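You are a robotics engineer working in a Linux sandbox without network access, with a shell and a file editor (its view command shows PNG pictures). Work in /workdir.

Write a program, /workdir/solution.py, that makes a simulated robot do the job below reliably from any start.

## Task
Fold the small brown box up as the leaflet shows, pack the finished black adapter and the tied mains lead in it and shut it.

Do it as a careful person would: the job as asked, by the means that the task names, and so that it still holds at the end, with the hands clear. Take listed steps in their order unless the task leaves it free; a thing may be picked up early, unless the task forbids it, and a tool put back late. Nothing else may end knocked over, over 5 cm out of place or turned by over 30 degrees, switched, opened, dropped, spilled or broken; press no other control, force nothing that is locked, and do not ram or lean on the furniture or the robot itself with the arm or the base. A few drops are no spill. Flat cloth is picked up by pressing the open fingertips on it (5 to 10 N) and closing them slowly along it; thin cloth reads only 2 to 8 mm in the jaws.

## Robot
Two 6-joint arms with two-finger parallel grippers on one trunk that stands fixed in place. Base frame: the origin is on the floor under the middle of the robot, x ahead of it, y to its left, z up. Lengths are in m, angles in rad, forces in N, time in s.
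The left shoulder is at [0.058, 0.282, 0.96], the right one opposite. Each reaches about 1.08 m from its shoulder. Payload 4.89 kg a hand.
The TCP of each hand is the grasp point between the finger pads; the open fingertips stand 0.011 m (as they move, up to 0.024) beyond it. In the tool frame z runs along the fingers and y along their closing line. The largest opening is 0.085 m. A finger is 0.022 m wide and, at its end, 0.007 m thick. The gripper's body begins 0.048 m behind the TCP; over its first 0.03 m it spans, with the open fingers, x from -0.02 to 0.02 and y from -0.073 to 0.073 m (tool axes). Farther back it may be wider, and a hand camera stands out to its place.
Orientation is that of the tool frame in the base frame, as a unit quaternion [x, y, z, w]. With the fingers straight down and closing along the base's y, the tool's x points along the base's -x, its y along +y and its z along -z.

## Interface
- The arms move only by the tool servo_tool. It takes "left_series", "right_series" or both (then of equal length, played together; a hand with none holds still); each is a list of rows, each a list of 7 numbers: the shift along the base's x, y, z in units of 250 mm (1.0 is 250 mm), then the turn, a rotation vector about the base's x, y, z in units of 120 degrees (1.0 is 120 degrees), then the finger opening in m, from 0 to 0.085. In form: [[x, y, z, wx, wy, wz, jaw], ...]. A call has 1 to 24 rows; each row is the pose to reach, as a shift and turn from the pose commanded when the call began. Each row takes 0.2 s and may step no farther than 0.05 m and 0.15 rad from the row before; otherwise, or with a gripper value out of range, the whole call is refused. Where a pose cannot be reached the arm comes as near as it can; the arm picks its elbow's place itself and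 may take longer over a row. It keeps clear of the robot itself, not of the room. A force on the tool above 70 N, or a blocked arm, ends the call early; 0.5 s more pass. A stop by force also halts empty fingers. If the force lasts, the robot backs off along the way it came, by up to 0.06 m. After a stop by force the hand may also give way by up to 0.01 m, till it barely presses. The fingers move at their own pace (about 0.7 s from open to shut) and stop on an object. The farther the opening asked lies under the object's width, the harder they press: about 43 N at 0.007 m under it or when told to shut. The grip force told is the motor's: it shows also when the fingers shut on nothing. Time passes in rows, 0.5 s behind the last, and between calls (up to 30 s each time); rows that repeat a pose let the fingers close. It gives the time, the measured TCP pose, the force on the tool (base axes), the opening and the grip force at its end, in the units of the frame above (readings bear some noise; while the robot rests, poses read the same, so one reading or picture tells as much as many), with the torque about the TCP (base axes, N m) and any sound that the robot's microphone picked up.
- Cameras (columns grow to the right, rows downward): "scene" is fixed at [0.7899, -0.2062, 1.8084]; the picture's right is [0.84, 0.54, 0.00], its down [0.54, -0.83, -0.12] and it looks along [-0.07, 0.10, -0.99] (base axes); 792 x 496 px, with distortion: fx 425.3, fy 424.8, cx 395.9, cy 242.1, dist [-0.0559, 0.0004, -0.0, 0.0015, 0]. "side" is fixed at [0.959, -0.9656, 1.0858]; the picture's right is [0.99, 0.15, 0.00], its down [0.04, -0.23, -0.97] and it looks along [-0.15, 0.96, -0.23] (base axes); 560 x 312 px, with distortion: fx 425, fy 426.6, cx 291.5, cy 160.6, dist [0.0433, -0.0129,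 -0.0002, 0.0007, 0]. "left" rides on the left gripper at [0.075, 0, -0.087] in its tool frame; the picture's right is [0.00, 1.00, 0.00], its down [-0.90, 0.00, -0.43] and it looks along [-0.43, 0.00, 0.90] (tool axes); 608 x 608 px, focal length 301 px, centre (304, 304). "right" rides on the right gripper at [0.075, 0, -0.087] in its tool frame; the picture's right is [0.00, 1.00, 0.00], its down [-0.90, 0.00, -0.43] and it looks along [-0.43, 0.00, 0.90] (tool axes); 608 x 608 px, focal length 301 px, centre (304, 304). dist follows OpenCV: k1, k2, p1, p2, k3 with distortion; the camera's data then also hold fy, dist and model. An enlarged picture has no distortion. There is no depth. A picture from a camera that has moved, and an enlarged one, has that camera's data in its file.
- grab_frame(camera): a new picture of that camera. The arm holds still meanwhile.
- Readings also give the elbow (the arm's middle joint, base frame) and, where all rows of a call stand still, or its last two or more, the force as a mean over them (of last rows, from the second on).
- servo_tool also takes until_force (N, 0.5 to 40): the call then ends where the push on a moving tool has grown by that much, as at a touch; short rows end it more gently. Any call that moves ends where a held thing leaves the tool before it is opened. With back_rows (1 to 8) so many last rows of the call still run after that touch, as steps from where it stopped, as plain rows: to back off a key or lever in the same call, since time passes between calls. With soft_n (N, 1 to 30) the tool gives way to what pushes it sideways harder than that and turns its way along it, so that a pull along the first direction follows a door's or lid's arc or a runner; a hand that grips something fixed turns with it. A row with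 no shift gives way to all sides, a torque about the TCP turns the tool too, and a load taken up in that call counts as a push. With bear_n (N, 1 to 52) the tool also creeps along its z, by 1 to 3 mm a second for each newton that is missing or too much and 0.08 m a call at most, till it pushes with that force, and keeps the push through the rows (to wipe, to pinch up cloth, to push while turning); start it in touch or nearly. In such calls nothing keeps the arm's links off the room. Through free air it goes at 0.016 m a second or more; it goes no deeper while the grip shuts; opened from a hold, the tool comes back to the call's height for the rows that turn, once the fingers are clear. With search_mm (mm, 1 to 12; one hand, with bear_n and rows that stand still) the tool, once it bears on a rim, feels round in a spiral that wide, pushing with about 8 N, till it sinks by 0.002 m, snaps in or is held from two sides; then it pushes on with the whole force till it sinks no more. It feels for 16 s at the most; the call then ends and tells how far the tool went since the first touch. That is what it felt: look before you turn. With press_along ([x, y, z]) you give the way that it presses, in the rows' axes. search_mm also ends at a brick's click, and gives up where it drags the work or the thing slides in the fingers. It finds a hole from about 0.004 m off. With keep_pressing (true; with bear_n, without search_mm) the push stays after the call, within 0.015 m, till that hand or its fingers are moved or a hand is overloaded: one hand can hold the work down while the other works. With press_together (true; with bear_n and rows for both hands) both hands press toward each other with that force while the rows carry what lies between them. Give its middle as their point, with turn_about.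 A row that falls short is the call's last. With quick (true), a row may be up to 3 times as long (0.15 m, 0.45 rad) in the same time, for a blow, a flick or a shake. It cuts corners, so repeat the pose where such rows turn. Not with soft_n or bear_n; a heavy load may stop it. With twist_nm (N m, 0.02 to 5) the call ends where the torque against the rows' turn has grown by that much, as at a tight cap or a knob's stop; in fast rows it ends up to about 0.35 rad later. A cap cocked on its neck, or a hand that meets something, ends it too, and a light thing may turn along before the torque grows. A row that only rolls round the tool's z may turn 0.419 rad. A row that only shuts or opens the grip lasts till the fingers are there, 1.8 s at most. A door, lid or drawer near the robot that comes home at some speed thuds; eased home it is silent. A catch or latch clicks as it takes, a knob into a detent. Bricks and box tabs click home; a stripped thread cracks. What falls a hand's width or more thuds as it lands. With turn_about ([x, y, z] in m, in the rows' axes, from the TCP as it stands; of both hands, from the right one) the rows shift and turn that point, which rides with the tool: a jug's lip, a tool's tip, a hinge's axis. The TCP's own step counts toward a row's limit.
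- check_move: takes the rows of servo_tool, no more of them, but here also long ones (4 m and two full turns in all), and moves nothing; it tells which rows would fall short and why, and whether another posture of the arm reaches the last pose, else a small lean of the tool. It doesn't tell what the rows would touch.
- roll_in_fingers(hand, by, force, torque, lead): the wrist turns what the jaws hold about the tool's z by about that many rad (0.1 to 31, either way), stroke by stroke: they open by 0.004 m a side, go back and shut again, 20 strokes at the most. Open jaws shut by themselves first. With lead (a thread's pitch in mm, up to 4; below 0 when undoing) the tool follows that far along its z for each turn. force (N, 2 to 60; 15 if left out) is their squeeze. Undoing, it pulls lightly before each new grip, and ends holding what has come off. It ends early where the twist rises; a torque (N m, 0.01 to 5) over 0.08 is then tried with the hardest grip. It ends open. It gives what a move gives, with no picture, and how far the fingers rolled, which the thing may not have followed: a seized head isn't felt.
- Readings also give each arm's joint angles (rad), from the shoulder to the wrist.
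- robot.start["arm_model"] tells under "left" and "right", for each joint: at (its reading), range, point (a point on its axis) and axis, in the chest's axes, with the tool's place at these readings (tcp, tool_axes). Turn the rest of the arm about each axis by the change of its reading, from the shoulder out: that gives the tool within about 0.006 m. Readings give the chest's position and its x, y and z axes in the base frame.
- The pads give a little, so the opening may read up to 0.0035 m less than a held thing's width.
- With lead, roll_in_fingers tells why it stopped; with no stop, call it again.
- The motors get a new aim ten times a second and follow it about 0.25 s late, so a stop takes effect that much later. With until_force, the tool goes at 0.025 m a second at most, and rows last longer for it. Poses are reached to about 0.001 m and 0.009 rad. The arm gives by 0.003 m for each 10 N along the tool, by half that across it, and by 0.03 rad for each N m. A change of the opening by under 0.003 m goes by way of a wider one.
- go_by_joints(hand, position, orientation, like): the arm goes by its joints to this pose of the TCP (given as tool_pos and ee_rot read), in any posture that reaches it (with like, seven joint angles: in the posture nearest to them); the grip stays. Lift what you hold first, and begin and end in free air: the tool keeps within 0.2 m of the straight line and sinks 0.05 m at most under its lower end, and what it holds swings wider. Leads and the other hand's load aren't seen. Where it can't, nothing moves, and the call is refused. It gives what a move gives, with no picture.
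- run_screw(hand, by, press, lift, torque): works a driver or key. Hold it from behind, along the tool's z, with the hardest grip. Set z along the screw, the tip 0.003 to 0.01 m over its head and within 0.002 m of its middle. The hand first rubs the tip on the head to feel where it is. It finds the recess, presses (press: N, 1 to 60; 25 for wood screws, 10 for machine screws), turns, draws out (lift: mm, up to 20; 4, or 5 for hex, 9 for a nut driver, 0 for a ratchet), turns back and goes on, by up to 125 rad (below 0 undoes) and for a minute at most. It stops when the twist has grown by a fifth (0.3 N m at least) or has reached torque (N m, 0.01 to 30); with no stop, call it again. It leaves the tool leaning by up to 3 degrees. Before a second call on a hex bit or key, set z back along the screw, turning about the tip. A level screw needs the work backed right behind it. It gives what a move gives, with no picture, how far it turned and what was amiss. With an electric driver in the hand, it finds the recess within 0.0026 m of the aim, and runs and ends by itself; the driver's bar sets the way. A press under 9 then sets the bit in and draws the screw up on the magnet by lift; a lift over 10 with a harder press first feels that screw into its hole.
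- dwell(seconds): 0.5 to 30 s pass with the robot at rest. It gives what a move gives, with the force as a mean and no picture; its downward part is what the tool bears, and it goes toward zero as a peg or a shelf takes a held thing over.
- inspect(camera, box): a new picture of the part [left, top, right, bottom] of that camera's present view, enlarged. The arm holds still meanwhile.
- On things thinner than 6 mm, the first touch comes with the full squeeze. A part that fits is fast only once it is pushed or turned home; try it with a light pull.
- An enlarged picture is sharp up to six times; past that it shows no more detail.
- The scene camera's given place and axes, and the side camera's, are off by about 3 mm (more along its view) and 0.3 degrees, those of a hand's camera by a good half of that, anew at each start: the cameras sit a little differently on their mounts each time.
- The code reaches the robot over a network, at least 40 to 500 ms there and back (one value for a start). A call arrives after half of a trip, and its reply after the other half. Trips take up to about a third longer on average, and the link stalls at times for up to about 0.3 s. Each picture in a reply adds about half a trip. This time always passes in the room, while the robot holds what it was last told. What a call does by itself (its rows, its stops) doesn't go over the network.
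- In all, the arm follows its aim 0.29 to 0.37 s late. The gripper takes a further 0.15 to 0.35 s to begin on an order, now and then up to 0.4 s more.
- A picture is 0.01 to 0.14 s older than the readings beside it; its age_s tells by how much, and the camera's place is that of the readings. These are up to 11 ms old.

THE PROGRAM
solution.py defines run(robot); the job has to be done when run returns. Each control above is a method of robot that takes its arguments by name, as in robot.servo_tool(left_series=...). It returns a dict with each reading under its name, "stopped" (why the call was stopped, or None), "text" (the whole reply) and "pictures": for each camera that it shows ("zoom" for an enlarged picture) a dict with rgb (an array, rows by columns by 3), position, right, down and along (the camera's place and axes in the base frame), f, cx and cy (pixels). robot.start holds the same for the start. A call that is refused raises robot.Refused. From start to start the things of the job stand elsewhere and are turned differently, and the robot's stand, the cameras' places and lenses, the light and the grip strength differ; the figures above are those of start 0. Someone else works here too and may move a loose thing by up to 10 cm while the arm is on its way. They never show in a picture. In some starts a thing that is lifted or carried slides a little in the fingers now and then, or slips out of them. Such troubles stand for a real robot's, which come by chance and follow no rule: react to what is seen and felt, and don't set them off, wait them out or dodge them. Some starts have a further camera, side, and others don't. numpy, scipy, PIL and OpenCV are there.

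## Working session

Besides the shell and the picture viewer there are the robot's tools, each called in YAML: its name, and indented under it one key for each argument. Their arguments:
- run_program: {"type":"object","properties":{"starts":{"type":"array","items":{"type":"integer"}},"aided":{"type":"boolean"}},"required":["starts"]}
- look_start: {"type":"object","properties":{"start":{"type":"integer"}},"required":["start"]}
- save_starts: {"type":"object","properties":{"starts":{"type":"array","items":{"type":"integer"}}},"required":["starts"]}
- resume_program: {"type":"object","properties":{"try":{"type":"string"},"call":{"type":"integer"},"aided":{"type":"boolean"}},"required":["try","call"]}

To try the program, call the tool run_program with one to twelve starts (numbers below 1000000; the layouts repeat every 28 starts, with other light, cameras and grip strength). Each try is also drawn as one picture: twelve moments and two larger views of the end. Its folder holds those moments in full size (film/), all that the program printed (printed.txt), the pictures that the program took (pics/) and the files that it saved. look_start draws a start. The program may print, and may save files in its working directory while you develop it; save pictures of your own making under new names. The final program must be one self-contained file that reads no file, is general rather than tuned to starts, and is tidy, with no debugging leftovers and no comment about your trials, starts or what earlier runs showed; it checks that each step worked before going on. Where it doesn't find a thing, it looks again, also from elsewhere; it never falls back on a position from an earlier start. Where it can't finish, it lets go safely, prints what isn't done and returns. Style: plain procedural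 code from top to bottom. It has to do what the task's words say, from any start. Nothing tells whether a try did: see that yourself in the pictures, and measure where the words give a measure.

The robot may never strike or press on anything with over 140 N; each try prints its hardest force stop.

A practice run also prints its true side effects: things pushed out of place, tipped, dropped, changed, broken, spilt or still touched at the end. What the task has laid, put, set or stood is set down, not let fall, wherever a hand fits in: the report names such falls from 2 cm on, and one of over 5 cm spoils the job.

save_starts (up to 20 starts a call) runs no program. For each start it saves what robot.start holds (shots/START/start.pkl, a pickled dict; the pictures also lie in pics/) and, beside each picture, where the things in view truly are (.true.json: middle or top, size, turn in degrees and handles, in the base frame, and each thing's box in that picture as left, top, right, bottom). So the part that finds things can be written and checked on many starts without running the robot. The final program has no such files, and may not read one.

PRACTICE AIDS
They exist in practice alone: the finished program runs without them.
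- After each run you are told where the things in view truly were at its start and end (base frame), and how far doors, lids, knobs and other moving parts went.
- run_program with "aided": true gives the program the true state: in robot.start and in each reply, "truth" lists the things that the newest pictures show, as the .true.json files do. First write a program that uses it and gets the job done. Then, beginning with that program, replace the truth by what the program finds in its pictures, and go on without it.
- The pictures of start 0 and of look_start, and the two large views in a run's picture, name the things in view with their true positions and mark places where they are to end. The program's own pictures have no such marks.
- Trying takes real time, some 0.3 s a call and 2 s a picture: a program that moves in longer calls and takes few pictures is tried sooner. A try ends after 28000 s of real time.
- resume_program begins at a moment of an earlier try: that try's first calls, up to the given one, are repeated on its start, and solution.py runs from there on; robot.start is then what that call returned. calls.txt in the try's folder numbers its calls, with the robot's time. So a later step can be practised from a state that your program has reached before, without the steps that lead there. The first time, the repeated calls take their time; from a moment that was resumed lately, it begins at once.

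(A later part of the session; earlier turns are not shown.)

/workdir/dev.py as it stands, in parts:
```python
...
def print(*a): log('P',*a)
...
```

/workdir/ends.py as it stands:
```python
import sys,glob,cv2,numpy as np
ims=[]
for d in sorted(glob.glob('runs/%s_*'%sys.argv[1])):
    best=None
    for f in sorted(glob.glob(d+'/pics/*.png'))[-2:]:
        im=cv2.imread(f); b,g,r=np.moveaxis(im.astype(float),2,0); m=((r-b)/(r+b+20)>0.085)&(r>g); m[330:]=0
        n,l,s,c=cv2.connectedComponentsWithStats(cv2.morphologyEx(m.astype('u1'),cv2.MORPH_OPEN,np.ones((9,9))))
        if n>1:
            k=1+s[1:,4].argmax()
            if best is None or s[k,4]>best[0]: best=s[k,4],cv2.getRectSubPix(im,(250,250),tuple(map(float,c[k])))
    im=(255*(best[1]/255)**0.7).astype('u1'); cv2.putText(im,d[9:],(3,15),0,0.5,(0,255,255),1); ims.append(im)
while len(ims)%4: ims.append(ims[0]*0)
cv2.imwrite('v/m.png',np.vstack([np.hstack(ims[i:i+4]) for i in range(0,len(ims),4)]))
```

```bash
cd /workdir && cmp solution.py v/solution_063.py && echo same && wc -l solution.py && python3 ends.py 064; ls -la v/m.png
```

```text
same
1787 solution.py
-rw-r--r-- 1 agent agent 830664 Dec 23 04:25 v/m.png
```

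View /workdir/v/m.png

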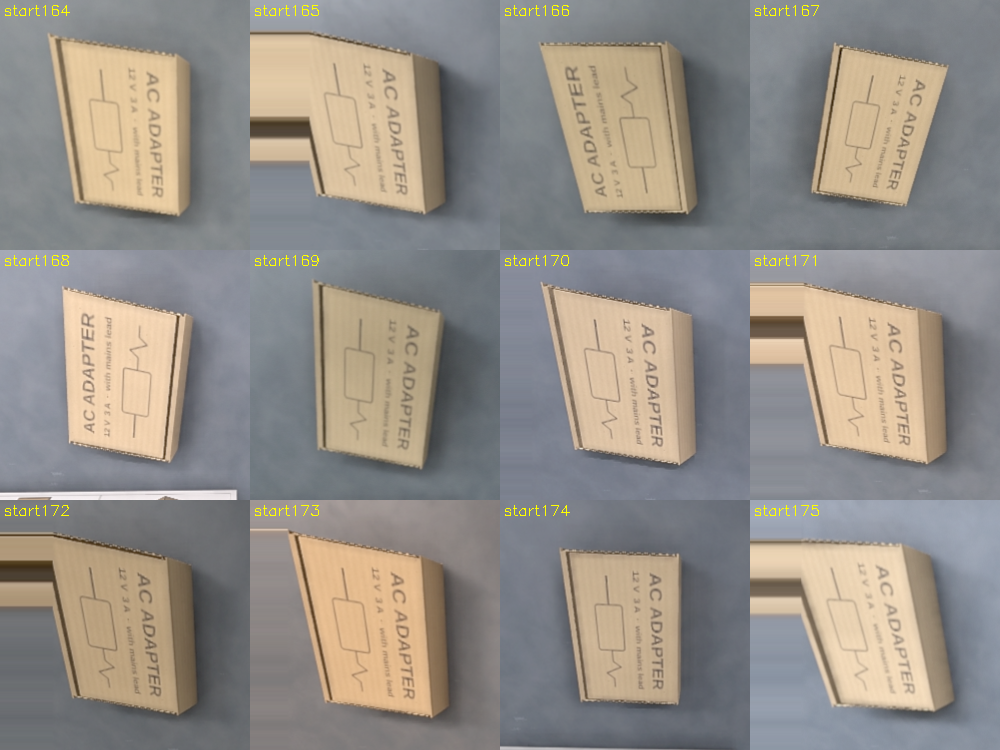

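```bash
cd /workdir && cat ends.py && python3 -c "import ast;ast.parse(open('solution.py').read());print('parses')" && grep -nE "open\(|truth|imwrite|np\.load|pickle" solution.py | head
```

```text
import sys,glob,cv2,numpy as np
ims=[]
for d in sorted(glob.glob('runs/%s_*'%sys.argv[1])):
    best=None
    for f in sorted(glob.glob(d+'/pics/*.png'))[-2:]:
        im=cv2.imread(f); b,g,r=np.moveaxis(im.astype(float),2,0); m=((r-b)/(r+b+20)>0.085)&(r>g); m[330:]=0
        n,l,s,c=cv2.connectedComponentsWithStats(cv2.morphologyEx(m.astype('u1'),cv2.MORPH_OPEN,np.ones((9,9))))
        if n>1:
            k=1+s[1:,4].argmax()
            if best is None or s[k,4]>best[0]: best=s[k,4],cv2.getRectSubPix(im,(250,250),tuple(map(float,c[k])))
    im=(255*(best[1]/255)**0.7).astype('u1'); cv2.putText(im,d[9:],(3,15),0,0.5,(0,255,255),1); ims.append(im)
while len(ims)%4: ims.append(ims[0]*0)
cv2.imwrite('v/m.png',np.vstack([np.hstack(ims[i:i+4]) for i in range(0,len(ims),4)]))
parses
```

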